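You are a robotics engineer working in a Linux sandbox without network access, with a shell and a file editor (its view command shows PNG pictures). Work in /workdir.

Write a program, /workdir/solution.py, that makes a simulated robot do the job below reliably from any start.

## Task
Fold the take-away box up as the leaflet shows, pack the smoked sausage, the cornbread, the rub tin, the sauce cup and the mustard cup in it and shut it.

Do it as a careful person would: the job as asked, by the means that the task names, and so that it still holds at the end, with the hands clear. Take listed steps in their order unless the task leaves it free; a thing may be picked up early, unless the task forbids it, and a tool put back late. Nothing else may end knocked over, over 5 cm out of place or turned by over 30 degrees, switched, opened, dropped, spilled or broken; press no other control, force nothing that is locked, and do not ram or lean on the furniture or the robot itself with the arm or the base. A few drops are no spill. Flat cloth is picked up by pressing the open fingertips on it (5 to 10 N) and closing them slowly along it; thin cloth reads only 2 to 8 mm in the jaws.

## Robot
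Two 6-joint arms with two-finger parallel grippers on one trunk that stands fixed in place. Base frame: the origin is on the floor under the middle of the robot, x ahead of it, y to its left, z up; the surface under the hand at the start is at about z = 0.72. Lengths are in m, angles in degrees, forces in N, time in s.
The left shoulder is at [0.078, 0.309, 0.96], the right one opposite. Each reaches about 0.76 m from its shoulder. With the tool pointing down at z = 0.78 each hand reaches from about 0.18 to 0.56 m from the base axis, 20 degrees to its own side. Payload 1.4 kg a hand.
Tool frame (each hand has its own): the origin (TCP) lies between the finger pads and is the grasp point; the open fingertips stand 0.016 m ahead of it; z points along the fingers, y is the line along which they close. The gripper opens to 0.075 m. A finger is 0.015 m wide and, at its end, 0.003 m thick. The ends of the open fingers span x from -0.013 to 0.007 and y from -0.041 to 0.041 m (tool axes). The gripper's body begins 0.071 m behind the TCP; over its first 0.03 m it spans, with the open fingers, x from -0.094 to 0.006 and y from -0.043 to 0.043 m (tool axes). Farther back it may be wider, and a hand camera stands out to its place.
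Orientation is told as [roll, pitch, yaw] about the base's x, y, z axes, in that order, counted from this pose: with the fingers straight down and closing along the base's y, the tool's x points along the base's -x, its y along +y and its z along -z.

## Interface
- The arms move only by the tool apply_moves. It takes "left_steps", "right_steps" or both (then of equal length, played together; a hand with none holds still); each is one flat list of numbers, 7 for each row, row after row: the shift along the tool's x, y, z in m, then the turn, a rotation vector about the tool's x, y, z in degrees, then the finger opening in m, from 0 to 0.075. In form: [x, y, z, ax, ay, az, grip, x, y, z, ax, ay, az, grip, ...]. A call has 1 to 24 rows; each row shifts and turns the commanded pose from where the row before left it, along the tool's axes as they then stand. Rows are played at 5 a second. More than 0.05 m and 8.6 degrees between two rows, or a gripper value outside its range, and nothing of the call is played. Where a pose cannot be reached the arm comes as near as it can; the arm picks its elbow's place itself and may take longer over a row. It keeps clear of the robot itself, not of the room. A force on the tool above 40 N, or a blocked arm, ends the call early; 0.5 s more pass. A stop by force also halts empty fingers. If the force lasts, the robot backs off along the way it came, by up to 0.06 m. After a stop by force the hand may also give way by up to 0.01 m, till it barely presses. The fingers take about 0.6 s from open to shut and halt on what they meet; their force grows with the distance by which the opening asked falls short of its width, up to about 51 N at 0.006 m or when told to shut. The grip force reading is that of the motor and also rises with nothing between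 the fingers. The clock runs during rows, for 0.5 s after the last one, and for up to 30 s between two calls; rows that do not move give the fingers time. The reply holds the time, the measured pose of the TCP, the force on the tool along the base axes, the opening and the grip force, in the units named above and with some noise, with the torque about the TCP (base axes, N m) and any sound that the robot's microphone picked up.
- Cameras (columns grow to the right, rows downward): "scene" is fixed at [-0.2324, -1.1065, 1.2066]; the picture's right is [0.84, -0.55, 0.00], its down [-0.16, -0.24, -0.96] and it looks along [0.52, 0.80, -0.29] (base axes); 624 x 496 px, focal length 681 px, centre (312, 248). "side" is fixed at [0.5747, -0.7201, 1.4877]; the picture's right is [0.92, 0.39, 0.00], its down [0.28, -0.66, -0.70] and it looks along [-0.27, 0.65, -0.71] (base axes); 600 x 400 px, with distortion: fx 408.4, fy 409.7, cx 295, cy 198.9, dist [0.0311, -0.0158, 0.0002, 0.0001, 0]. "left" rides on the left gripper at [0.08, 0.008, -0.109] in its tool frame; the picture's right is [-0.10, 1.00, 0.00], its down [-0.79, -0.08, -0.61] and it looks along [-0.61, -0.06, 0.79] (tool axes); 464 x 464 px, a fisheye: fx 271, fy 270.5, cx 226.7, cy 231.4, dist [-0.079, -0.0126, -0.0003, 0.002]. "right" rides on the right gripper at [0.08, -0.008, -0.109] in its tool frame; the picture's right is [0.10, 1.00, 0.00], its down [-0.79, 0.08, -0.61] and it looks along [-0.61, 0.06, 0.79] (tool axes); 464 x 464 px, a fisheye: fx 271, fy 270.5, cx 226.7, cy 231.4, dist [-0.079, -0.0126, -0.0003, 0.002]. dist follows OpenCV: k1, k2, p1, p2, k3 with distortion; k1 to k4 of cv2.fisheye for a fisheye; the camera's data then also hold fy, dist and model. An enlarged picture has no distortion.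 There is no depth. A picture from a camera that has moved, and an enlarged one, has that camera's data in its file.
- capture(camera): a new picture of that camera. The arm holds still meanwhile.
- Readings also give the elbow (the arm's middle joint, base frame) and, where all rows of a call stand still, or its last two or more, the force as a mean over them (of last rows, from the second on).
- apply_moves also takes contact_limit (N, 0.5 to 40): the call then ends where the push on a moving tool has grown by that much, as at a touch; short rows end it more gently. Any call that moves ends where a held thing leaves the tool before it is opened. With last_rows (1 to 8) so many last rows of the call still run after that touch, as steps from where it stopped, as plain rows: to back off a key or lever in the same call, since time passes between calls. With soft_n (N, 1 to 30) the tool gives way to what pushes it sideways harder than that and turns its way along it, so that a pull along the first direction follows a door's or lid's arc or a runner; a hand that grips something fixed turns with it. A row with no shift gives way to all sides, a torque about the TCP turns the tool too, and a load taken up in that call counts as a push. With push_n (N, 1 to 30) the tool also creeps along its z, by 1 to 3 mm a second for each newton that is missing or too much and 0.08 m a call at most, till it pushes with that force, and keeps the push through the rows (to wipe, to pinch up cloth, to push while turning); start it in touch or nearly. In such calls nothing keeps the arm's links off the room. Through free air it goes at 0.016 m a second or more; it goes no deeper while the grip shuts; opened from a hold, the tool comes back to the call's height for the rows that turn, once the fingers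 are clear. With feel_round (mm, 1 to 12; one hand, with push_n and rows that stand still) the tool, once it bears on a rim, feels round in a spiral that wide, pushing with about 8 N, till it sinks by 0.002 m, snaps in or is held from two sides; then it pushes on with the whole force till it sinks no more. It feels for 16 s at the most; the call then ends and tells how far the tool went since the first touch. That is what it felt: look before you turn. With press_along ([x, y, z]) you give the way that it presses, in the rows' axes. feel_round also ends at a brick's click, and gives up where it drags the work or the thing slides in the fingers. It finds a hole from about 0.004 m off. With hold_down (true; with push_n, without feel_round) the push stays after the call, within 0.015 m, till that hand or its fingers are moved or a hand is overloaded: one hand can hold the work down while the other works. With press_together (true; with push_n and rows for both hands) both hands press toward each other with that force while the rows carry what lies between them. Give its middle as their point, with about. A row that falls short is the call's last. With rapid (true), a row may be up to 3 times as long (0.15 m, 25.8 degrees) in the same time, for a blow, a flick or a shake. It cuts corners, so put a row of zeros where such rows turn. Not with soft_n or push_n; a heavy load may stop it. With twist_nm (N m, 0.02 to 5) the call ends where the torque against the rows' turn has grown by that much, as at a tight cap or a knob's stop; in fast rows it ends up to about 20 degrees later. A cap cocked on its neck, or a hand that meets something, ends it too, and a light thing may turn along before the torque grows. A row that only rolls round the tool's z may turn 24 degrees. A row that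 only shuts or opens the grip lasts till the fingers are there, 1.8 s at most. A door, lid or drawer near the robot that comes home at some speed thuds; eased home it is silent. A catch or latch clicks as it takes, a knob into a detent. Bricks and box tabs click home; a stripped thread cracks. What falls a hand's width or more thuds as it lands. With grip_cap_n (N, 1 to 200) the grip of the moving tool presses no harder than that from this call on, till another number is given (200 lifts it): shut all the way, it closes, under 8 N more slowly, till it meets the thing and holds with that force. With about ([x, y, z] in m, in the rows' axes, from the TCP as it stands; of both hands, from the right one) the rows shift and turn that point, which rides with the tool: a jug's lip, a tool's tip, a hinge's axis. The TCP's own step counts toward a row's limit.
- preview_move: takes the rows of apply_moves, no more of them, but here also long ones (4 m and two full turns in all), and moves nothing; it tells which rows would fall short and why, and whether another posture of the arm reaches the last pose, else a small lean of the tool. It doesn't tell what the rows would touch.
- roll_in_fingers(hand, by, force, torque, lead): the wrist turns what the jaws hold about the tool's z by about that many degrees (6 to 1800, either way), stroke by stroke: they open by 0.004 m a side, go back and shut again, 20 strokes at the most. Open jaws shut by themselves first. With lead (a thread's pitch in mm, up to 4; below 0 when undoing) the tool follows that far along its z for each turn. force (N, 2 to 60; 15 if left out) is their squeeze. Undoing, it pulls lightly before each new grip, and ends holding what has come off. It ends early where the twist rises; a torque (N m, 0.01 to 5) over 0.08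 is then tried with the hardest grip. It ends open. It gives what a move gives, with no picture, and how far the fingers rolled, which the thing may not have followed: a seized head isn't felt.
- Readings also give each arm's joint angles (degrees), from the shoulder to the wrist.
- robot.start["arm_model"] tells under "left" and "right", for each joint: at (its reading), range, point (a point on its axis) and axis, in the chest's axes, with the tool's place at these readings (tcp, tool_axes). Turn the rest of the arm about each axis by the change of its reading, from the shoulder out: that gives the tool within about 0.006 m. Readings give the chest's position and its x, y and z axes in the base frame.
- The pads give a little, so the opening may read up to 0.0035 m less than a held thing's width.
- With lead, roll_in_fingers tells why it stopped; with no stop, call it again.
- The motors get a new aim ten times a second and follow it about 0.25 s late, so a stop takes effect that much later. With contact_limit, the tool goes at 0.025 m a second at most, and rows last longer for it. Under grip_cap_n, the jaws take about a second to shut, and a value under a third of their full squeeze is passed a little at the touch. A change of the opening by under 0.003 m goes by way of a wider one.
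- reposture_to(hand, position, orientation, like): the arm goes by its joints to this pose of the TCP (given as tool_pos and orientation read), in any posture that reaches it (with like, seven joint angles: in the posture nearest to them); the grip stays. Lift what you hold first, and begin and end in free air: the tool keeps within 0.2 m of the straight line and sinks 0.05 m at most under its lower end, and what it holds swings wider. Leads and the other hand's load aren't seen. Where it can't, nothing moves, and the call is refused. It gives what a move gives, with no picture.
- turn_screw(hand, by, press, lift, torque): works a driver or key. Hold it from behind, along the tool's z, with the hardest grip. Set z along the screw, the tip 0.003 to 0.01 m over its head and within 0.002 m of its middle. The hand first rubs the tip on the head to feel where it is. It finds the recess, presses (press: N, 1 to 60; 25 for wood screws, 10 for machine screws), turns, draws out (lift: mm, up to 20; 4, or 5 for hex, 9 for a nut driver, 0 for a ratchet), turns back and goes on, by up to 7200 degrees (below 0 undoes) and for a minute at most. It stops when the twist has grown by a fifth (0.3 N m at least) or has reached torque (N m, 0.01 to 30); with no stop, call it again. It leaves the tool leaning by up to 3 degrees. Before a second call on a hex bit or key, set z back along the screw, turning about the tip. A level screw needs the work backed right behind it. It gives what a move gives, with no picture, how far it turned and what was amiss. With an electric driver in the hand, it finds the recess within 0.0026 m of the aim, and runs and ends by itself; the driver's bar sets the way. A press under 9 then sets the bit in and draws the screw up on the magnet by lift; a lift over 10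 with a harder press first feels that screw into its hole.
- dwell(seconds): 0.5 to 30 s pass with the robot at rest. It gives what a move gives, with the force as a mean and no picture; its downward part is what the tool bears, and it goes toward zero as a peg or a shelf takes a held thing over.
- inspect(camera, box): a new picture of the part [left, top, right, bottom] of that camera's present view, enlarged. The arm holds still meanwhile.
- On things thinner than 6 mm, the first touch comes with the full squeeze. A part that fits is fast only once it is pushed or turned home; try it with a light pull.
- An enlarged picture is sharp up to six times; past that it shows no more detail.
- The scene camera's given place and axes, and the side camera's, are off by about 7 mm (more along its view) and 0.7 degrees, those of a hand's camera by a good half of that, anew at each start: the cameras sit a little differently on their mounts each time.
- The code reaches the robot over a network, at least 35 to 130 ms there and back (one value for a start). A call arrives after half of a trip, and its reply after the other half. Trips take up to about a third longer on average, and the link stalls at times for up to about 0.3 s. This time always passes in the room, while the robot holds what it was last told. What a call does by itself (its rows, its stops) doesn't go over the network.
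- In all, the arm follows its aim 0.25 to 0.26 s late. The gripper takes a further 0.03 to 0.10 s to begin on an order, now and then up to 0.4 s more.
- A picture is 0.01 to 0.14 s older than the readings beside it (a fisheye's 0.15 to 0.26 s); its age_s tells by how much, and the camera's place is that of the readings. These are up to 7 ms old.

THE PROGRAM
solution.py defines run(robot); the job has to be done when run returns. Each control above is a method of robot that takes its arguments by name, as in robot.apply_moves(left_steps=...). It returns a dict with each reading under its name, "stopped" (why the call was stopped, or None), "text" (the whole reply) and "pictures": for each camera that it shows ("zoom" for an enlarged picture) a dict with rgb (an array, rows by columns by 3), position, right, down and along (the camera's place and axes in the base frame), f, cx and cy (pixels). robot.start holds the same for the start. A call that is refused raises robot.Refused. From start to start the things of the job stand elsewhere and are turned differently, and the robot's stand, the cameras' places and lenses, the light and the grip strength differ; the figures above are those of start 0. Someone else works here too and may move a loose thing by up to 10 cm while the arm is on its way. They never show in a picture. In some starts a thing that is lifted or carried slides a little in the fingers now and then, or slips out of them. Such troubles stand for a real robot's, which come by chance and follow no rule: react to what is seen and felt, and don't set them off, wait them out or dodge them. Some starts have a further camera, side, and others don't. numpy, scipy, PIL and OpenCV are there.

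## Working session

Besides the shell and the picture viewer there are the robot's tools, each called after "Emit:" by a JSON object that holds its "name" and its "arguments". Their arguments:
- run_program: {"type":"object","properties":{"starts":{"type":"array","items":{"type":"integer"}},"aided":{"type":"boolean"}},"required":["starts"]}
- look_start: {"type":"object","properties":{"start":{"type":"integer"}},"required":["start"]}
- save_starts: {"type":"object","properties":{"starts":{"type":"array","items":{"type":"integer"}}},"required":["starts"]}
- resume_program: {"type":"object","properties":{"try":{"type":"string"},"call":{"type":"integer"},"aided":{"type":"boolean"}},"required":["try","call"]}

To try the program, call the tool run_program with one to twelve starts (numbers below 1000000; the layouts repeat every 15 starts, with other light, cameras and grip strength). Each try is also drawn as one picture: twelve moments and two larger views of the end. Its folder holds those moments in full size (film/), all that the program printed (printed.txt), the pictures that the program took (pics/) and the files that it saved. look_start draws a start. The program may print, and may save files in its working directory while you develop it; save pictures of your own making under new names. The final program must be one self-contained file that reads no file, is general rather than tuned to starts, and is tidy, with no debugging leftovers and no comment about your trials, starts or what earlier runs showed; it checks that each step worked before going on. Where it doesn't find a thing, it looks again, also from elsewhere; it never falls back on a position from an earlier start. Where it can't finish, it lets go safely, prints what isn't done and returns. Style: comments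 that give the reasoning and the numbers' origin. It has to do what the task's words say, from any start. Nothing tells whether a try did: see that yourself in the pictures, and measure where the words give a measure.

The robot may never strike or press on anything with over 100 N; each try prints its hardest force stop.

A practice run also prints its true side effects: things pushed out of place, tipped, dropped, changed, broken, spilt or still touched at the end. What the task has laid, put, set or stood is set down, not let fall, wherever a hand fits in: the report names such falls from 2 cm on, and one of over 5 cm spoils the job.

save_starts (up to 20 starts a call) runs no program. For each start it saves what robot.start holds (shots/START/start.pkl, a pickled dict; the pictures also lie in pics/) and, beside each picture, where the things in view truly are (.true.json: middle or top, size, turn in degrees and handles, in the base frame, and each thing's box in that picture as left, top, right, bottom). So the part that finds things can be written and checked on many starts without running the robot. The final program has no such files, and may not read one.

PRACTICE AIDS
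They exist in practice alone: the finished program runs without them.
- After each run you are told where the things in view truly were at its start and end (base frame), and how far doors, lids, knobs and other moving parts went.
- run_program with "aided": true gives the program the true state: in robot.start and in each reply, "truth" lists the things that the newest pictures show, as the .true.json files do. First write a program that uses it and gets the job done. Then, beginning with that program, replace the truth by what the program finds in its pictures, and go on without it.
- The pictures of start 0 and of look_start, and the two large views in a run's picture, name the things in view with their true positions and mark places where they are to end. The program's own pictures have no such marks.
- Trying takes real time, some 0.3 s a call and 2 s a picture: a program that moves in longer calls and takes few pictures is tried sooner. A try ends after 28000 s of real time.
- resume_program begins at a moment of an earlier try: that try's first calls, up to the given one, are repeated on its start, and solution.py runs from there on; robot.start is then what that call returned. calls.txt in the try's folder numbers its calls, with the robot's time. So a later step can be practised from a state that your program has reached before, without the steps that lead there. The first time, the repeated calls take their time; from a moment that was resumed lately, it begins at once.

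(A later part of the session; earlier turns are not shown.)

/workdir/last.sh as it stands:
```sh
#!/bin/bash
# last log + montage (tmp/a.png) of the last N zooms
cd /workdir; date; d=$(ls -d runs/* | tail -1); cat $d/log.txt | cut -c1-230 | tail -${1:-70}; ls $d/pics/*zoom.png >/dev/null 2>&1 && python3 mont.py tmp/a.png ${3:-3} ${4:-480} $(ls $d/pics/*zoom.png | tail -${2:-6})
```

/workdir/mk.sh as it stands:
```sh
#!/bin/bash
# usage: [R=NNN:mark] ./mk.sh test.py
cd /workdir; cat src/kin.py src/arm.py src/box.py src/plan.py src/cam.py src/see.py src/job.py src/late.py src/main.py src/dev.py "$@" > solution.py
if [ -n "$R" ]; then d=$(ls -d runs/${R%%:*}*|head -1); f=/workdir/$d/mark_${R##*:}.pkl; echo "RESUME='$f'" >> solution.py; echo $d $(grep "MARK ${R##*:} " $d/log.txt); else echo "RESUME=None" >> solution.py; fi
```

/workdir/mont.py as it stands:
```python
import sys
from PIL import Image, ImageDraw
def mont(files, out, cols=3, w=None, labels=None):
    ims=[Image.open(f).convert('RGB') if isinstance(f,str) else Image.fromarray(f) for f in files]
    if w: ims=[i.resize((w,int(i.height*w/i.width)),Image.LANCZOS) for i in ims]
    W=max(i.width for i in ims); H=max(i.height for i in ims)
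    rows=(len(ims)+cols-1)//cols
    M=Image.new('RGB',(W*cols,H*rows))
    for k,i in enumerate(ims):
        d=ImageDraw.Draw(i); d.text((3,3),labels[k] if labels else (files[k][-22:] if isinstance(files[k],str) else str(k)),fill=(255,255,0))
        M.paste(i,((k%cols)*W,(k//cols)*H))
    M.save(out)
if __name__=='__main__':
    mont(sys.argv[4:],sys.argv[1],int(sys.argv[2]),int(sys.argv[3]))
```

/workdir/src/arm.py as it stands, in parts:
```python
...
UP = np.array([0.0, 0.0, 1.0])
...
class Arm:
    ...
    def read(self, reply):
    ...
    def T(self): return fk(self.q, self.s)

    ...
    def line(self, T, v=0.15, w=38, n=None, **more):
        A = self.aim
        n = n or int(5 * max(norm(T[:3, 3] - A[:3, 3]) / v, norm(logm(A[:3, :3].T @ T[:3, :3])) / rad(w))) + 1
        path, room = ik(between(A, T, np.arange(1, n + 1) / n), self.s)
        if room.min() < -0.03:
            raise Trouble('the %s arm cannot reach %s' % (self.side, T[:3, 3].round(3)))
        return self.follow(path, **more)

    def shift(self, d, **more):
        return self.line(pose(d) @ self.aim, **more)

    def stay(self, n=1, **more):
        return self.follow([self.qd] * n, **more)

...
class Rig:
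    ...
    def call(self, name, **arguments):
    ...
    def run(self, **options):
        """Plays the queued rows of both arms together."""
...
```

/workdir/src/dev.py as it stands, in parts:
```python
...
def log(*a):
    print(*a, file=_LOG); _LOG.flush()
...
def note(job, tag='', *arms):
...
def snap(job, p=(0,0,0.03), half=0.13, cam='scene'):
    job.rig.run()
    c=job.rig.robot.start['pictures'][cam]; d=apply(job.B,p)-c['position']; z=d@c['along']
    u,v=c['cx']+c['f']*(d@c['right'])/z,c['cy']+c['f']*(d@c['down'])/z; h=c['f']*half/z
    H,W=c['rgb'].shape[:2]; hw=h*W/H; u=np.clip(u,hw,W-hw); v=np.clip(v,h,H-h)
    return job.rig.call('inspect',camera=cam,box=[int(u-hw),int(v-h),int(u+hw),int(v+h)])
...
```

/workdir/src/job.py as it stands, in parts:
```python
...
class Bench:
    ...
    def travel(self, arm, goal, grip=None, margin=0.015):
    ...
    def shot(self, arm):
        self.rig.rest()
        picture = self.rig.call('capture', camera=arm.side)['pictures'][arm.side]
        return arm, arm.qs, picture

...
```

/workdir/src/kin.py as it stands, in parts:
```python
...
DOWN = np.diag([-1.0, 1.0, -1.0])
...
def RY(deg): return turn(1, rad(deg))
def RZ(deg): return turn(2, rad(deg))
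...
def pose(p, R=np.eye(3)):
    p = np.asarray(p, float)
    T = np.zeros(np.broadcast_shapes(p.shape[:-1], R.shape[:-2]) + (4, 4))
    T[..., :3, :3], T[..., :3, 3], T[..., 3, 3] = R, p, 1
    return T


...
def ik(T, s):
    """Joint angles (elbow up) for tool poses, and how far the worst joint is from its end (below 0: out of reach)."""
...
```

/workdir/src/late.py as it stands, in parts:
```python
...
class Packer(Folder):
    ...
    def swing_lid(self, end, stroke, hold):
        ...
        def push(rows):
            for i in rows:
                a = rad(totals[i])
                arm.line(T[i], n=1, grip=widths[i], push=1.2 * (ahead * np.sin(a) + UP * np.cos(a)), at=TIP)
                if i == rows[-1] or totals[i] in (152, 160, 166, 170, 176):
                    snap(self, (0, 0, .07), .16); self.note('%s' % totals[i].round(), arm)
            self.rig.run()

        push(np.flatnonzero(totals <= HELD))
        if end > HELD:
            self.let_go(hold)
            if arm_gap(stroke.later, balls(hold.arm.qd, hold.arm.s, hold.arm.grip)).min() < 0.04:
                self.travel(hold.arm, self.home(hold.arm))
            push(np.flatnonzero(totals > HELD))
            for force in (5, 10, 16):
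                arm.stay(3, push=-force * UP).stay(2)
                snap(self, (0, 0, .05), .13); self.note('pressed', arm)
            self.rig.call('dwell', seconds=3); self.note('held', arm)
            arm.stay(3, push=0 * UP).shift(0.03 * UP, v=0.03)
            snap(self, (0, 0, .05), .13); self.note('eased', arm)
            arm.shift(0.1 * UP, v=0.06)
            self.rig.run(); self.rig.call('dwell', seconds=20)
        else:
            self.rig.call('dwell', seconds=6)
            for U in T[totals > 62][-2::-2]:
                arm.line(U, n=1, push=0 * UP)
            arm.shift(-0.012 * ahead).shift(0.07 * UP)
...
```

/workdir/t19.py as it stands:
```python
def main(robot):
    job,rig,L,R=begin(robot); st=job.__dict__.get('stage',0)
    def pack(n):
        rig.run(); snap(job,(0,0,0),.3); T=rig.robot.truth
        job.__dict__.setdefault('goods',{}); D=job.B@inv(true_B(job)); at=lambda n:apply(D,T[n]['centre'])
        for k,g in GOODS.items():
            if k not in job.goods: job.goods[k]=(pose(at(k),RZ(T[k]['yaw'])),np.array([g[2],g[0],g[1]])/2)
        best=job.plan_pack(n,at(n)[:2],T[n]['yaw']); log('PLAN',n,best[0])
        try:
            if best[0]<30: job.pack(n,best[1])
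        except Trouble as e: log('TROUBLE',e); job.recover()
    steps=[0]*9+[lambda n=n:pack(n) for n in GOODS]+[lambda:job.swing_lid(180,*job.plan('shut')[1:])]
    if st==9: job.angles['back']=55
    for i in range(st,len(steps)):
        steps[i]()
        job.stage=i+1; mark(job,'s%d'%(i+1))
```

View /workdir/tmp/a.png

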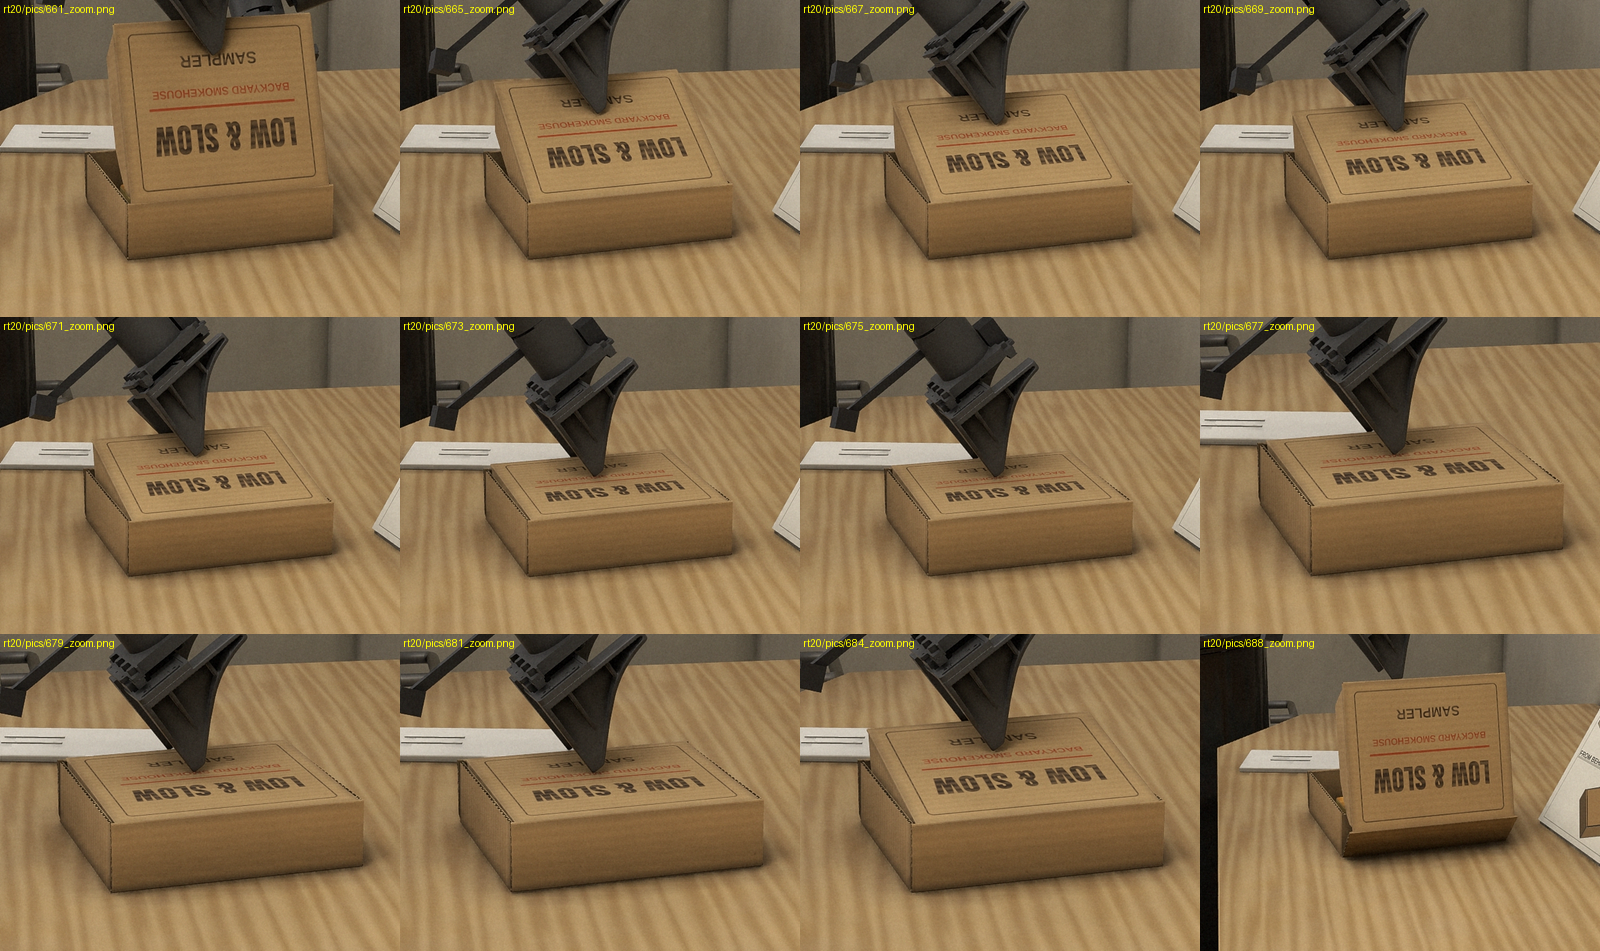

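```bash
cd /workdir && python3 - <<'E'
s=open('src/late.py').read()
a=s.index("            for force in (5, 10, 16):"); b=s.index("            arm.stay(3, push=0 * UP).shift(0.03 * UP, v=0.03)")
s=s[:a]+'''            arm.line(pose(0.01 * ahead) @ T[-1], n=8, grip=0.0, push=-3 * UP)
            self.rig.run(); self.note('slid', arm)
            for force in (8, 16, 28):
                arm.stay(3, push=-force * UP).stay(2)
                snap(self, (0, 0, .05), .1); self.note('pressed', arm)
            other = hold.arm
            for R, p in ((RZ(90) @ RY(20) @ DOWN, (0.0, -0.17, 0.12)), (RZ(135) @ RY(20) @ DOWN, (0.12, -0.16, 0.1))):
                q, room = ik(self.B @ pose(p, R), other.s); log('view', room)
                if room > 0.05:
                    try: self.travel(other, q); self.shot(other)
                    except Trouble as e: log(e)
            self.rig.call('dwell', seconds=25); self.note('held', arm)
'''+s[b:]
s=s.replace("totals[i] in (152, 160, 166, 170, 176)","totals[i] in (170,)")
open('src/late.py','w').write(s)
E
R=059_start20:s14 ./mk.sh t19.py; ls runs/060_start20/pics | tail -5; ls start0/pics
```

```text
runs/059_start20 MARK s14 598
684_zoom.png
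688_zoom.json
688_zoom.png
689_right.json
689_right.png
000_left.json
000_left.png
000_right.json
000_right.png
000_scene.json
000_scene.png
000_side.json
000_side.png
```

Emit:
{"name": "resume_program", "arguments": {"try": "runs/059_start20", "call": 598, "aided": true}}

```text
start 20: the program ran to its end; ended at 1213 s after 24 calls; force stops 0; side effects: sampler lid is still touched; picture: runs/061_start20/film.png
truly, at the start (base frame, m): take-away box middle [0.45, -0.016, 0.721], turned -175.0 degrees; smoked sausage middle [0.361, 0.318, 0.739], turned 168.0 degrees; take-away box inside top [0.45, -0.018, 0.723], turned -175.0 degrees; cornbread middle [0.479, 0.293, 0.741], turned 78.0 degrees; rub tin middle [0.501, -0.447, 0.739], turned -97.0 degrees; sauce cup middle [0.332, -0.426, 0.742], turned -97.0 degrees; mustard cup middle [0.416, -0.437, 0.742], turned -97.0 degrees; take-away box right lid wing middle [0.352, -0.255, 0.721], turned to 0.0 degrees (shut 90.0, open 0.0); take-away box right back ear middle [0.332, -0.142, 0.721], turned to 0.0 degrees (shut 90.0, open 0.0); take-away box right front ear middle [0.313, 0.087, 0.721], turned to -0.0 degrees (shut 90.0, open 0.0); take-away box lid middle [0.469, -0.242, 0.721], turned to 0.0 degrees (shut 90.0, open 0.0); take-away box back wall middle [0.46, -0.132, 0.721], turned to -0.0 degrees (shut 90.0, open 0.0); take-away box right side middle [0.322, -0.027, 0.721], turned to 0.0 degrees (shut 90.0, open 0.0); take-away box lid flap middle [0.478, -0.347, 0.721], turned to 0.0 degrees (shut 90.0, open 0.0); take-away box front wall middle [0.44, 0.099, 0.721], turned to -0.0 degrees (shut 90.0, open 0.0); take-away box wall top middle [0.438, 0.129, 0.721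], turned to -0.0 degrees (shut 90.0, open 0.0)
truly, at the end (base frame, m): take-away box middle [0.485, 0.005, 0.721], turned -172.0 degrees; smoked sausage middle [0.508, 0.042, 0.734], turned -171.0 degrees; cornbread middle [0.429, 0.025, 0.736], turned 8.0 degrees; rub tin middle [0.487, -0.035, 0.734], turned -81.0 degrees; sauce cup middle [0.438, -0.041, 0.737], turned -66.0 degrees; mustard cup middle [0.55, -0.025, 0.737], turned -7.0 degrees; take-away box wall top middle [0.473, 0.09, 0.775], turned to 81.0 degrees (shut 90.0, open 0.0); take-away box inner wall middle [0.473, 0.086, 0.749], turned to 98.1 degrees (shut 90.0, open 0.0); take-away box lid flap middle [0.474, 0.081, 0.746], turned to 94.8 degrees (shut 90.0, open 0.0); take-away box front wall middle [0.472, 0.093, 0.748], turned to 89.5 degrees (shut 90.0, open 0.0); take-away box lid middle [0.485, 0.0, 0.771], turned to 91.9 degrees (shut 90.0, open 0.0); take-away box right front ear middle [0.402, 0.08, 0.747], turned to 89.6 degrees (shut 90.0, open 0.0); take-away box right lid wing middle [0.39, -0.011, 0.75], turned to 91.6 degrees (shut 90.0, open 0.0); take-away box right side middle [0.385, -0.009, 0.748], turned to 91.4 degrees (shut 90.0, open 0.0); take-away box left lid wing middle [0.58, 0.016, 0.75], turned to 93.2 degrees (shut 90.0, open 0.0); take-away box left side middle [0.585, 0.019, 0.748], turned to 90.7 degrees (shut 90.0, open 0.0)
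truly, parts that move: take-away box right lid wing turns from 90 (shut) to 0 (open) degrees: 0 at the start, 0 to 91.7 on the way, 91.6 at the end; take-away box right back ear turns from 90 (shut) to 0 (open) degrees: 0 at the start, 0 to 98 on the way, 98 at the end; take-away box right front ear turns from 90 (shut) to 0 (open) degrees: -0 at the start, -0 to 89.6 on the way, 89.6 at the end; take-away box lid turns from 90 (shut) to 0 (open) degrees: 0 at the start, 0 to 91.9 on the way, 91.9 at the end; take-away box back wall turns from 90 (shut) to 0 (open) degrees: -0 at the start, -0 to 90.7 on the way, 90.7 at the end; take-away box right side turns from 90 (shut) to 0 (open) degrees: 0 at the start, 0 to 91.4 on the way, 91.4 at the end; take-away box lid flap turns from 90 (shut) to 0 (open) degrees: 0 at the start, 0 to 117.4 on the way, 94.8 at the end; take-away box front wall turns from 90 (shut) to 0 (open) degrees: -0 at the start, -0 to 89.6 on the way, 89.5 at the end
```

```bash
cd /workdir && ./last.sh 70 6 3 500; ls runs/061_start20/pics | tail -14
```

```text
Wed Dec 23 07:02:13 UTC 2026
  look l 0 0.00 [0. 0. 0.] [0. 0. 0.]
606 t1189 hold l -103,-44,34 e -2,1,-0 F -2,1,12 w2 g51 | backE-=99 | dB -2,-1 -1
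  look r 0 0.00 [0. 0. 0.] [0. 0. 0.]
608 t1190 measure lid |  
610 t1195 112.0 r -1,37,188/-0,-38,189 e -1,-6,4 F 2,4,-1 w75 g0 | lid=20 
614 t1205 170.0 r -2,-28,89/-2,-79,76 e -2,-4,8 F -2,-4,3 w52 g5 | flap=117 lid=80 | dB 1,-3 1
616 t1206 180.0 r 2,-18,65/1,-93,62 e 2,9,3 F 1,2,6 w75 g0 | flap=95 lid=92 | dB -1,-3 0
617 t1208 slid r 1,-67,60 e 1,8,0 F 3,4,4 w0 g38 |  | dB -1,6 0
619 t1210 pressed r 2,-67,58 e 2,8,-2 F 2,3,9 w0 g37 |  
621 t1212 pressed r 7,-68,54 e 7,7,-6 F 2,-0,20 w0 g38 |  
STOP stopped in row 5 (right hand): the arm was blocked (hand on something outside); the commanded pose is now the measured one [('right', array([-0. , 13.8,  7. , 13.6, -6.5,  1.1]), np.float64(0.21504868006618194))]
n GOODS]+[lambda:job.swing_lid(180,*job.plan('shut')[1:])]
                                                            ~~~~~~~~~~~~~^^^^^^^^^^^^^^^^^^^^^^^^^^^
  File "solution.py", line 1516, in swing_lid
    snap(self, (0, 0, .05), .1); self.note('pressed', arm)
    ~~~~^^^^^^^^^^^^^^^^^^^^^^^
  File "solution.py", line 1799, in snap
    job.rig.run()
    ~~~~~~~~~~~^^
  File "solution.py", line 255, in run
    raise Trouble('a move fell short: %s' % (reply['stopped'] or [l for l in reply['text'].split('\n') if 'reach' in l][0]))
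<run_path>.Trouble: a move fell short: stopped in row 5 (right hand): the arm was blocked (hand on something outside); the commanded pose is now the measured one

654_left.json
654_left.png
660_right.json
660_right.png
662_zoom.json
662_zoom.png
666_zoom.json
666_zoom.png
668_zoom.json
668_zoom.png
671_zoom.json
671_zoom.png
673_zoom.json
673_zoom.png
```

View /workdir/tmp/a.png

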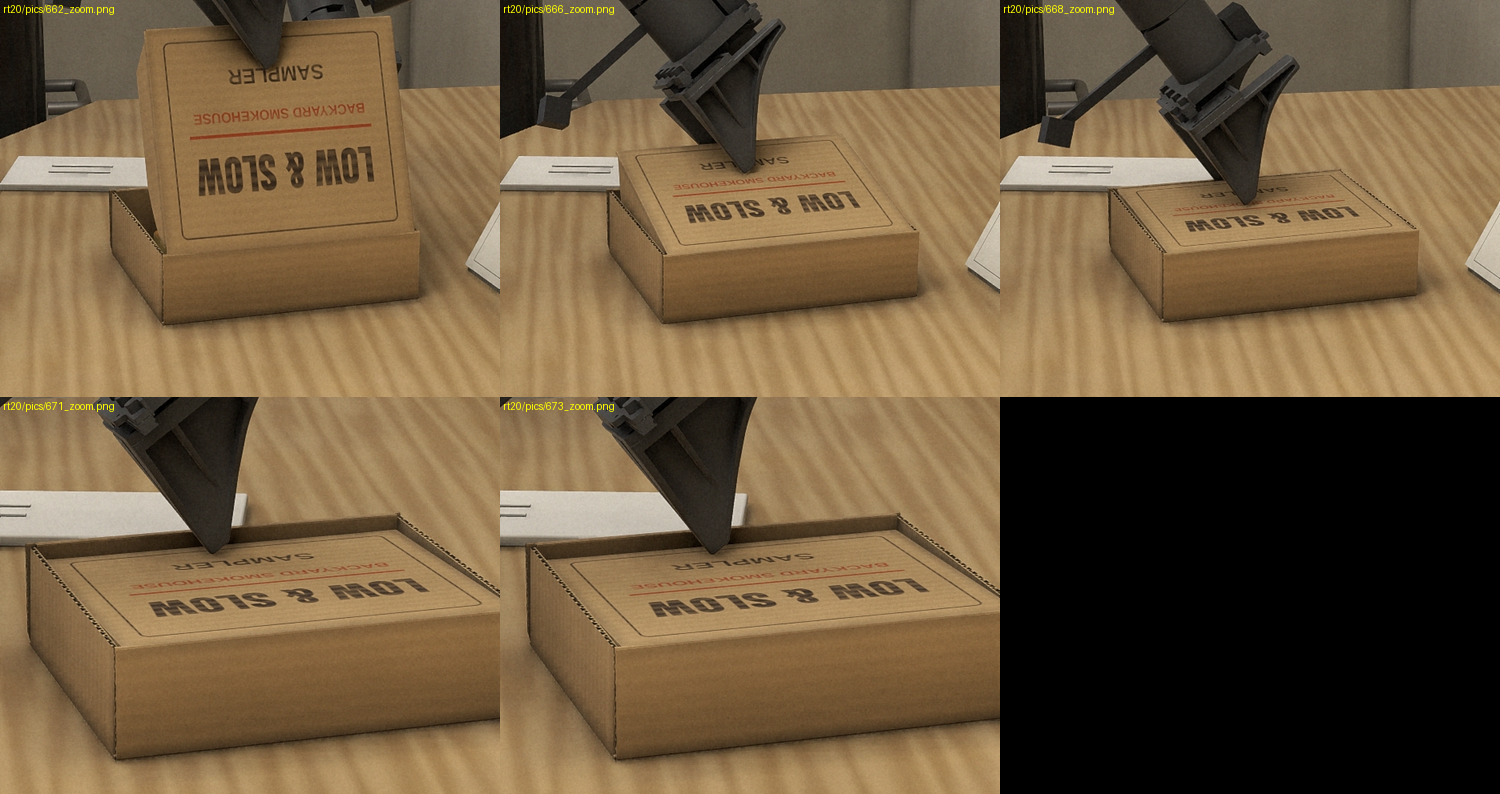

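```bash
cd /workdir && python3 - <<'E'
s=open('src/late.py').read()
a=s.index("            other = hold.arm\n"); b=s.index("            arm.stay(3, push=0 * UP).shift(0.03 * UP, v=0.03)")
s=s[:a]+"            self.rig.call('dwell', seconds=3); self.note('held', arm)\n"+s[b:]
s=s.replace("(8, 16, 28)","(8,)")
open('src/late.py','w').write(s)
E
R=059_start20:s14 ./mk.sh t19.py
```

```text
runs/059_start20 MARK s14 598
```

Emit:
{"name": "resume_program", "arguments": {"try": "runs/059_start20", "call": 598, "aided": true}}

```text
start 20: the program ran to its end; ended at 1240 s after 28 calls; force stops 0; side effects: none; picture: runs/062_start20/film.png
truly, at the start (base frame, m): take-away box middle [0.45, -0.016, 0.721], turned -175.0 degrees; smoked sausage middle [0.361, 0.318, 0.739], turned 168.0 degrees; take-away box inside top [0.45, -0.018, 0.723], turned -175.0 degrees; cornbread middle [0.479, 0.293, 0.741], turned 78.0 degrees; rub tin middle [0.501, -0.447, 0.739], turned -97.0 degrees; sauce cup middle [0.332, -0.426, 0.742], turned -97.0 degrees; mustard cup middle [0.416, -0.437, 0.742], turned -97.0 degrees; take-away box right lid wing middle [0.352, -0.255, 0.721], turned to 0.0 degrees (shut 90.0, open 0.0); take-away box right back ear middle [0.332, -0.142, 0.721], turned to 0.0 degrees (shut 90.0, open 0.0); take-away box right front ear middle [0.313, 0.087, 0.721], turned to -0.0 degrees (shut 90.0, open 0.0); take-away box lid middle [0.469, -0.242, 0.721], turned to 0.0 degrees (shut 90.0, open 0.0); take-away box back wall middle [0.46, -0.132, 0.721], turned to -0.0 degrees (shut 90.0, open 0.0); take-away box right side middle [0.322, -0.027, 0.721], turned to 0.0 degrees (shut 90.0, open 0.0); take-away box lid flap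 middle [0.478, -0.347, 0.721], turned to 0.0 degrees (shut 90.0, open 0.0); take-away box front wall middle [0.44, 0.099, 0.721], turned to -0.0 degrees (shut 90.0, open 0.0); take-away box wall top middle [0.438, 0.129, 0.721], turned to -0.0 degrees (shut 90.0, open 0.0)
truly, at the end (base frame, m): take-away box middle [0.486, -0.003, 0.721], turned -172.0 degrees; smoked sausage middle [0.507, 0.036, 0.734], turned -172.0 degrees; take-away box inside top [0.486, -0.005, 0.723], turned -172.0 degrees; cornbread middle [0.428, 0.021, 0.736], turned 8.0 degrees; rub tin middle [0.486, -0.036, 0.734], turned -82.0 degrees; sauce cup middle [0.436, -0.042, 0.737], turned -67.0 degrees; mustard cup middle [0.549, -0.028, 0.737], turned -8.0 degrees; take-away box wall top middle [0.474, 0.082, 0.775], turned to 80.9 degrees (shut 90.0, open 0.0); take-away box inner wall middle [0.474, 0.078, 0.75], turned to 98.2 degrees (shut 90.0, open 0.0); take-away box front wall middle [0.473, 0.085, 0.748], turned to 89.5 degrees (shut 90.0, open 0.0); take-away box lid flap middle [0.498, -0.089, 0.924], turned to 95.2 degrees (shut 90.0, open 0.0); take-away box right side middle [0.386, -0.018, 0.748], turned to 91.4 degrees (shut 90.0, open 0.0); take-away box right lid wing middle [0.404, -0.112, 0.846], turned to 90.9 degrees (shut 90.0, open 0.0); take-away box lid middle [0.503, -0.119, 0.844], turned to 47.8 degrees (shut 90.0, open 0.0); take-away box left side middle [0.586, 0.011, 0.748], turned to 90.7 degrees (shut 90.0, open 0.0); take-away box left lid wing middle [0.595, -0.084, 0.846], turned to 92.6 degrees (shut 90.0, open 0.0)
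truly, parts that move: take-away box right lid wing turns from 90 (shut) to 0 (open) degrees: 0 at the start, 0 to 91.7 on the way, 90.9 at the end; take-away box right back ear turns from 90 (shut) to 0 (open) degrees: 0 at the start, 0 to 98 on the way, 98 at the end; take-away box right front ear turns from 90 (shut) to 0 (open) degrees: -0 at the start, -0 to -0 on the way, -0 at the end; take-away box lid turns from 90 (shut) to 0 (open) degrees: 0 at the start, 0 to 84.3 on the way, 47.8 at the end; take-away box back wall turns from 90 (shut) to 0 (open) degrees: -0 at the start, -0 to 90.7 on the way, 90.7 at the end; take-away box right side turns from 90 (shut) to 0 (open) degrees: 0 at the start, 0 to 91.4 on the way, 91.4 at the end; take-away box lid flap turns from 90 (shut) to 0 (open) degrees: 0 at the start, 0 to 129.8 on the way, 95.2 at the end; take-away box front wall turns from 90 (shut) to 0 (open) degrees: -0 at the start, -0 to 89.5 on the way, 89.5 at the end
```

```bash
cd /workdir && ./last.sh 70 3 3 500
```

```text
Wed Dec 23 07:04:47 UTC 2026
  look l 0 0.00 [0. 0. 0.] [0. 0. 0.]
606 t1189 hold l -101,-46,32 e 0,-1,-2 F -3,1,12 w2 g51 | backE-=99 
  look r 0 0.00 [0. 0. 0.] [0. 0. 0.]
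608 t1190 measure lid |  
610 t1195 112.0 r -1,38,188/-1,-36,188 e -1,-4,4 F 2,4,-1 w75 g0 | lid=20 
614 t1205 170.0 r -2,-24,98/-2,-76,85 e -2,-0,18 F -0,-3,5 w53 g9 | flap=127 lid=73 | dB 0,-7 0
616 t1207 180.0 r 1,-16,77/1,-91,70 e 1,12,14 F 2,-1,11 w75 g0 | flap=106 lid=83 
617 t1209 slid r -4,-48,90/-4,-78,86 e -4,12,28 F 4,0,11 w30 g51 | flap=130 lid=81 | dB -4,8 0
619 t1211 pressed r -3,-50,82/-3,-80,78 e -3,10,20 F 3,-3,15 w30 g51 | lid=84 wing+=91 
620 t1214 held r -4,-50,82/-3,-80,78 e -3,10,20 F 2,-2,14 w30 g51 |  
622 t1217 eased r -0,-80,101 e -0,-5,11 F 0,1,-1 w0 g34 | flap=97 lid=51 wing-=93 | dB -0,7 0
  look r 0 0.00 [0. 0. 0.] [0. 0. 0.]
  cheat [ 5. -7.]
626 t1240 measure lid | flap=95 lid=48 
MARK s15 626
```

View /workdir/tmp/a.png

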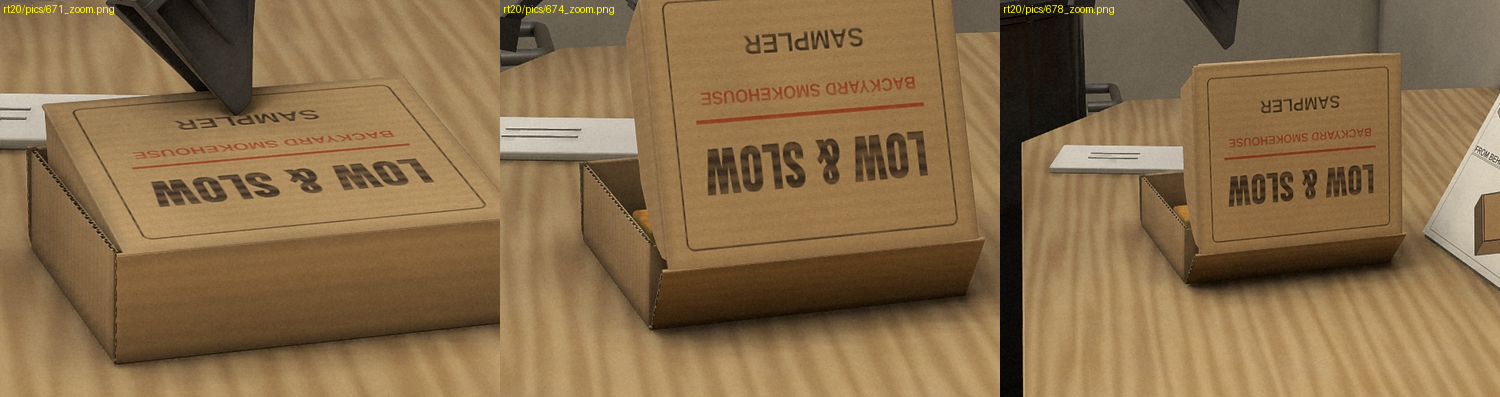

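```bash
cd /workdir && tail -5 runs/061_start20/calls.txt | cut -c1-200; cat > solution.py <<'E'
import numpy as np
from scipy.spatial.transform import Rotation as Rot
def run(robot):
    r=robot.dwell(seconds=0.5)
    R=Rot.from_euler('xyz',r['right_orientation'],degrees=True).as_matrix()@np.diag([-1,1,-1.])
    up=R.T@[0,0,1.]
    def show(tag):
        z=robot.inspect(camera='scene',box=[200,220,420,395])
        print(tag,z.get('t'),[(t['name'][14:],t['now']) for t in z['truth'] if 'now' in t and ('lid' in t['name'] or 'back w' in t['name'])])
    show('a')
    for i in range(4):
        r=robot.apply_moves(right_steps=[*(up*0.006),0,0,0,0]*6); print(r['right_tool_pos'],r['right_ft_force'],[l for l in r['text'].split('\n') if 'heard' in l]); show(i)
    robot.dwell(seconds=30); show('end')
E
```

```text
618 1210.0 s apply_moves
619 1210.0 s inspect
620 1211.6 s apply_moves
621 1211.7 s inspect
622 1213.1 s apply_moves
```

Emit:
{"name": "resume_program", "arguments": {"try": "runs/061_start20", "call": 619, "aided": true}}

```text
start 20: the program ran to its end; ended at 1249 s after 12 calls; force stops 0; side effects: none; picture: runs/063_start20/film.png
truly, at the start (base frame, m): take-away box middle [0.45, -0.016, 0.721], turned -175.0 degrees; smoked sausage middle [0.361, 0.318, 0.739], turned 168.0 degrees; take-away box inside top [0.45, -0.018, 0.723], turned -175.0 degrees; cornbread middle [0.479, 0.293, 0.741], turned 78.0 degrees; rub tin middle [0.501, -0.447, 0.739], turned -97.0 degrees; sauce cup middle [0.332, -0.426, 0.742], turned -97.0 degrees; mustard cup middle [0.416, -0.437, 0.742], turned -97.0 degrees; take-away box right lid wing middle [0.352, -0.255, 0.721], turned to 0.0 degrees (shut 90.0, open 0.0); take-away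 box right back ear middle [0.332, -0.142, 0.721], turned to 0.0 degrees (shut 90.0, open 0.0); take-away box right front ear middle [0.313, 0.087, 0.721], turned to -0.0 degrees (shut 90.0, open 0.0); take-away box lid middle [0.469, -0.242, 0.721], turned to 0.0 degrees (shut 90.0, open 0.0); take-away box back wall middle [0.46, -0.132, 0.721], turned to -0.0 degrees (shut 90.0, open 0.0); take-away box right side middle [0.322, -0.027, 0.721], turned to 0.0 degrees (shut 90.0, open 0.0); take-away box lid flap middle [0.478, -0.347, 0.721], turned to 0.0 degrees (shut 90.0, open 0.0); take-away box front wall middle [0.44, 0.099, 0.721], turned to -0.0 degrees (shut 90.0, open 0.0); take-away box wall top middle [0.438, 0.129, 0.721], turned to -0.0 degrees (shut 90.0, open 0.0)
truly, at the end (base frame, m): take-away box middle [0.482, 0.002, 0.721], turned -171.0 degrees; smoked sausage middle [0.504, 0.041, 0.734], turned -171.0 degrees; take-away box inside top [0.482, 0.001, 0.723], turned -171.0 degrees; cornbread middle [0.426, 0.023, 0.736], turned 9.0 degrees; rub tin middle [0.485, -0.037, 0.734], turned -80.0 degrees; sauce cup middle [0.436, -0.044, 0.737], turned -66.0 degrees; mustard cup middle [0.547, -0.026, 0.737], turned -6.0 degrees; take-away box wall top middle [0.469, 0.087, 0.775], turned to 81.0 degrees (shut 90.0, open 0.0); take-away box lid flap middle [0.491, -0.054, 0.917], turned to 93.1 degrees (shut 90.0, open 0.0); take-away box inner wall middle [0.469, 0.084, 0.749], turned to 98.1 degrees (shut 90.0, open 0.0); take-away box front wall middle [0.468, 0.091, 0.748], turned to 89.5 degrees (shut 90.0, open 0.0); take-away box right side middle [0.382, -0.013, 0.748], turned to 91.4 degrees (shut 90.0, open 0.0); take-away box right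 lid wing middle [0.399, -0.091, 0.841], turned to 91.6 degrees (shut 90.0, open 0.0); take-away box lid middle [0.497, -0.097, 0.843], turned to 55.2 degrees (shut 90.0, open 0.0); take-away box left lid wing middle [0.589, -0.061, 0.841], turned to 93.2 degrees (shut 90.0, open 0.0); take-away box left side middle [0.582, 0.018, 0.748], turned to 90.7 degrees (shut 90.0, open 0.0)
truly, parts that move: take-away box right lid wing turns from 90 (shut) to 0 (open) degrees: 0 at the start, 0 to 91.7 on the way, 91.6 at the end; take-away box right back ear turns from 90 (shut) to 0 (open) degrees: 0 at the start, 0 to 98 on the way, 90.3 at the end; take-away box right front ear turns from 90 (shut) to 0 (open) degrees: -0 at the start, -0 to -0 on the way, -0 at the end; take-away box lid turns from 90 (shut) to 0 (open) degrees: 0 at the start, 0 to 94.4 on the way, 55.2 at the end; take-away box back wall turns from 90 (shut) to 0 (open) degrees: -0 at the start, -0 to 90.7 on the way, 90.7 at the end; take-away box right side turns from 90 (shut) to 0 (open) degrees: 0 at the start, 0 to 91.4 on the way, 91.4 at the end; take-away box lid flap turns from 90 (shut) to 0 (open) degrees: 0 at the start, 0 to 117.4 on the way, 93.1 at the end; take-away box front wall turns from 90 (shut) to 0 (open) degrees: -0 at the start, -0 to 89.6 on the way, 89.5 at the end
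a None [('lid flap', 94.5), ('lid', 91.9), ('right lid wing', 91.6), ('left lid wing', 93.2)]
[0.4459, 0.0641, 0.7942] [-1.6, -1.6, 1.6] []
0 None [('lid flap', 93.2), ('lid', 94.4), ('right lid wing', 91.6), ('left lid wing', 93.2)]
[0.4382, 0.0562, 0.8087] [0.1, -1.7, -0.2] []
1 None [('lid flap', 93.1), ('lid', 89.3), ('right lid wing', 91.6), ('left lid wing', 93.2)]
[0.4406, 0.0585, 0.838] [-0.7, -2.0, -0.3] []
2 None [('lid flap', 93.1), ('lid', 79.1), ('right lid wing', 91.6), ('left lid wing', 93.2)]
[0.4459, 0.0637, 0.8795] [-1.0, -3.1, -1.3] []
3 None [('lid flap', 93.1), ('lid', 67.3), ('right lid wing', 91.6), ('left lid wing', 93.2)]
end None [('lid flap', 93.1), ('right lid wing', 91.6), ('lid', 55.2), ('left lid wing', 93.2)]
```

```bash
cd /workdir; cat runs/063_start20/printed.txt; python3 mont.py tmp/a.png 3 500 runs/063_start20/pics/*zoom.png
```

```text
a None [('lid flap', 94.5), ('lid', 91.9), ('right lid wing', 91.6), ('left lid wing', 93.2)]
[0.4459, 0.0641, 0.7942] [-1.6, -1.6, 1.6] []
0 None [('lid flap', 93.2), ('lid', 94.4), ('right lid wing', 91.6), ('left lid wing', 93.2)]
[0.4382, 0.0562, 0.8087] [0.1, -1.7, -0.2] []
1 None [('lid flap', 93.1), ('lid', 89.3), ('right lid wing', 91.6), ('left lid wing', 93.2)]
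[0.4406, 0.0585, 0.838] [-0.7, -2.0, -0.3] []
2 None [('lid flap', 93.1), ('lid', 79.1), ('right lid wing', 91.6), ('left lid wing', 93.2)]
[0.4459, 0.0637, 0.8795] [-1.0, -3.1, -1.3] []
3 None [('lid flap', 93.1), ('lid', 67.3), ('right lid wing', 91.6), ('left lid wing', 93.2)]
end None [('lid flap', 93.1), ('right lid wing', 91.6), ('lid', 55.2), ('left lid wing', 93.2)]
```

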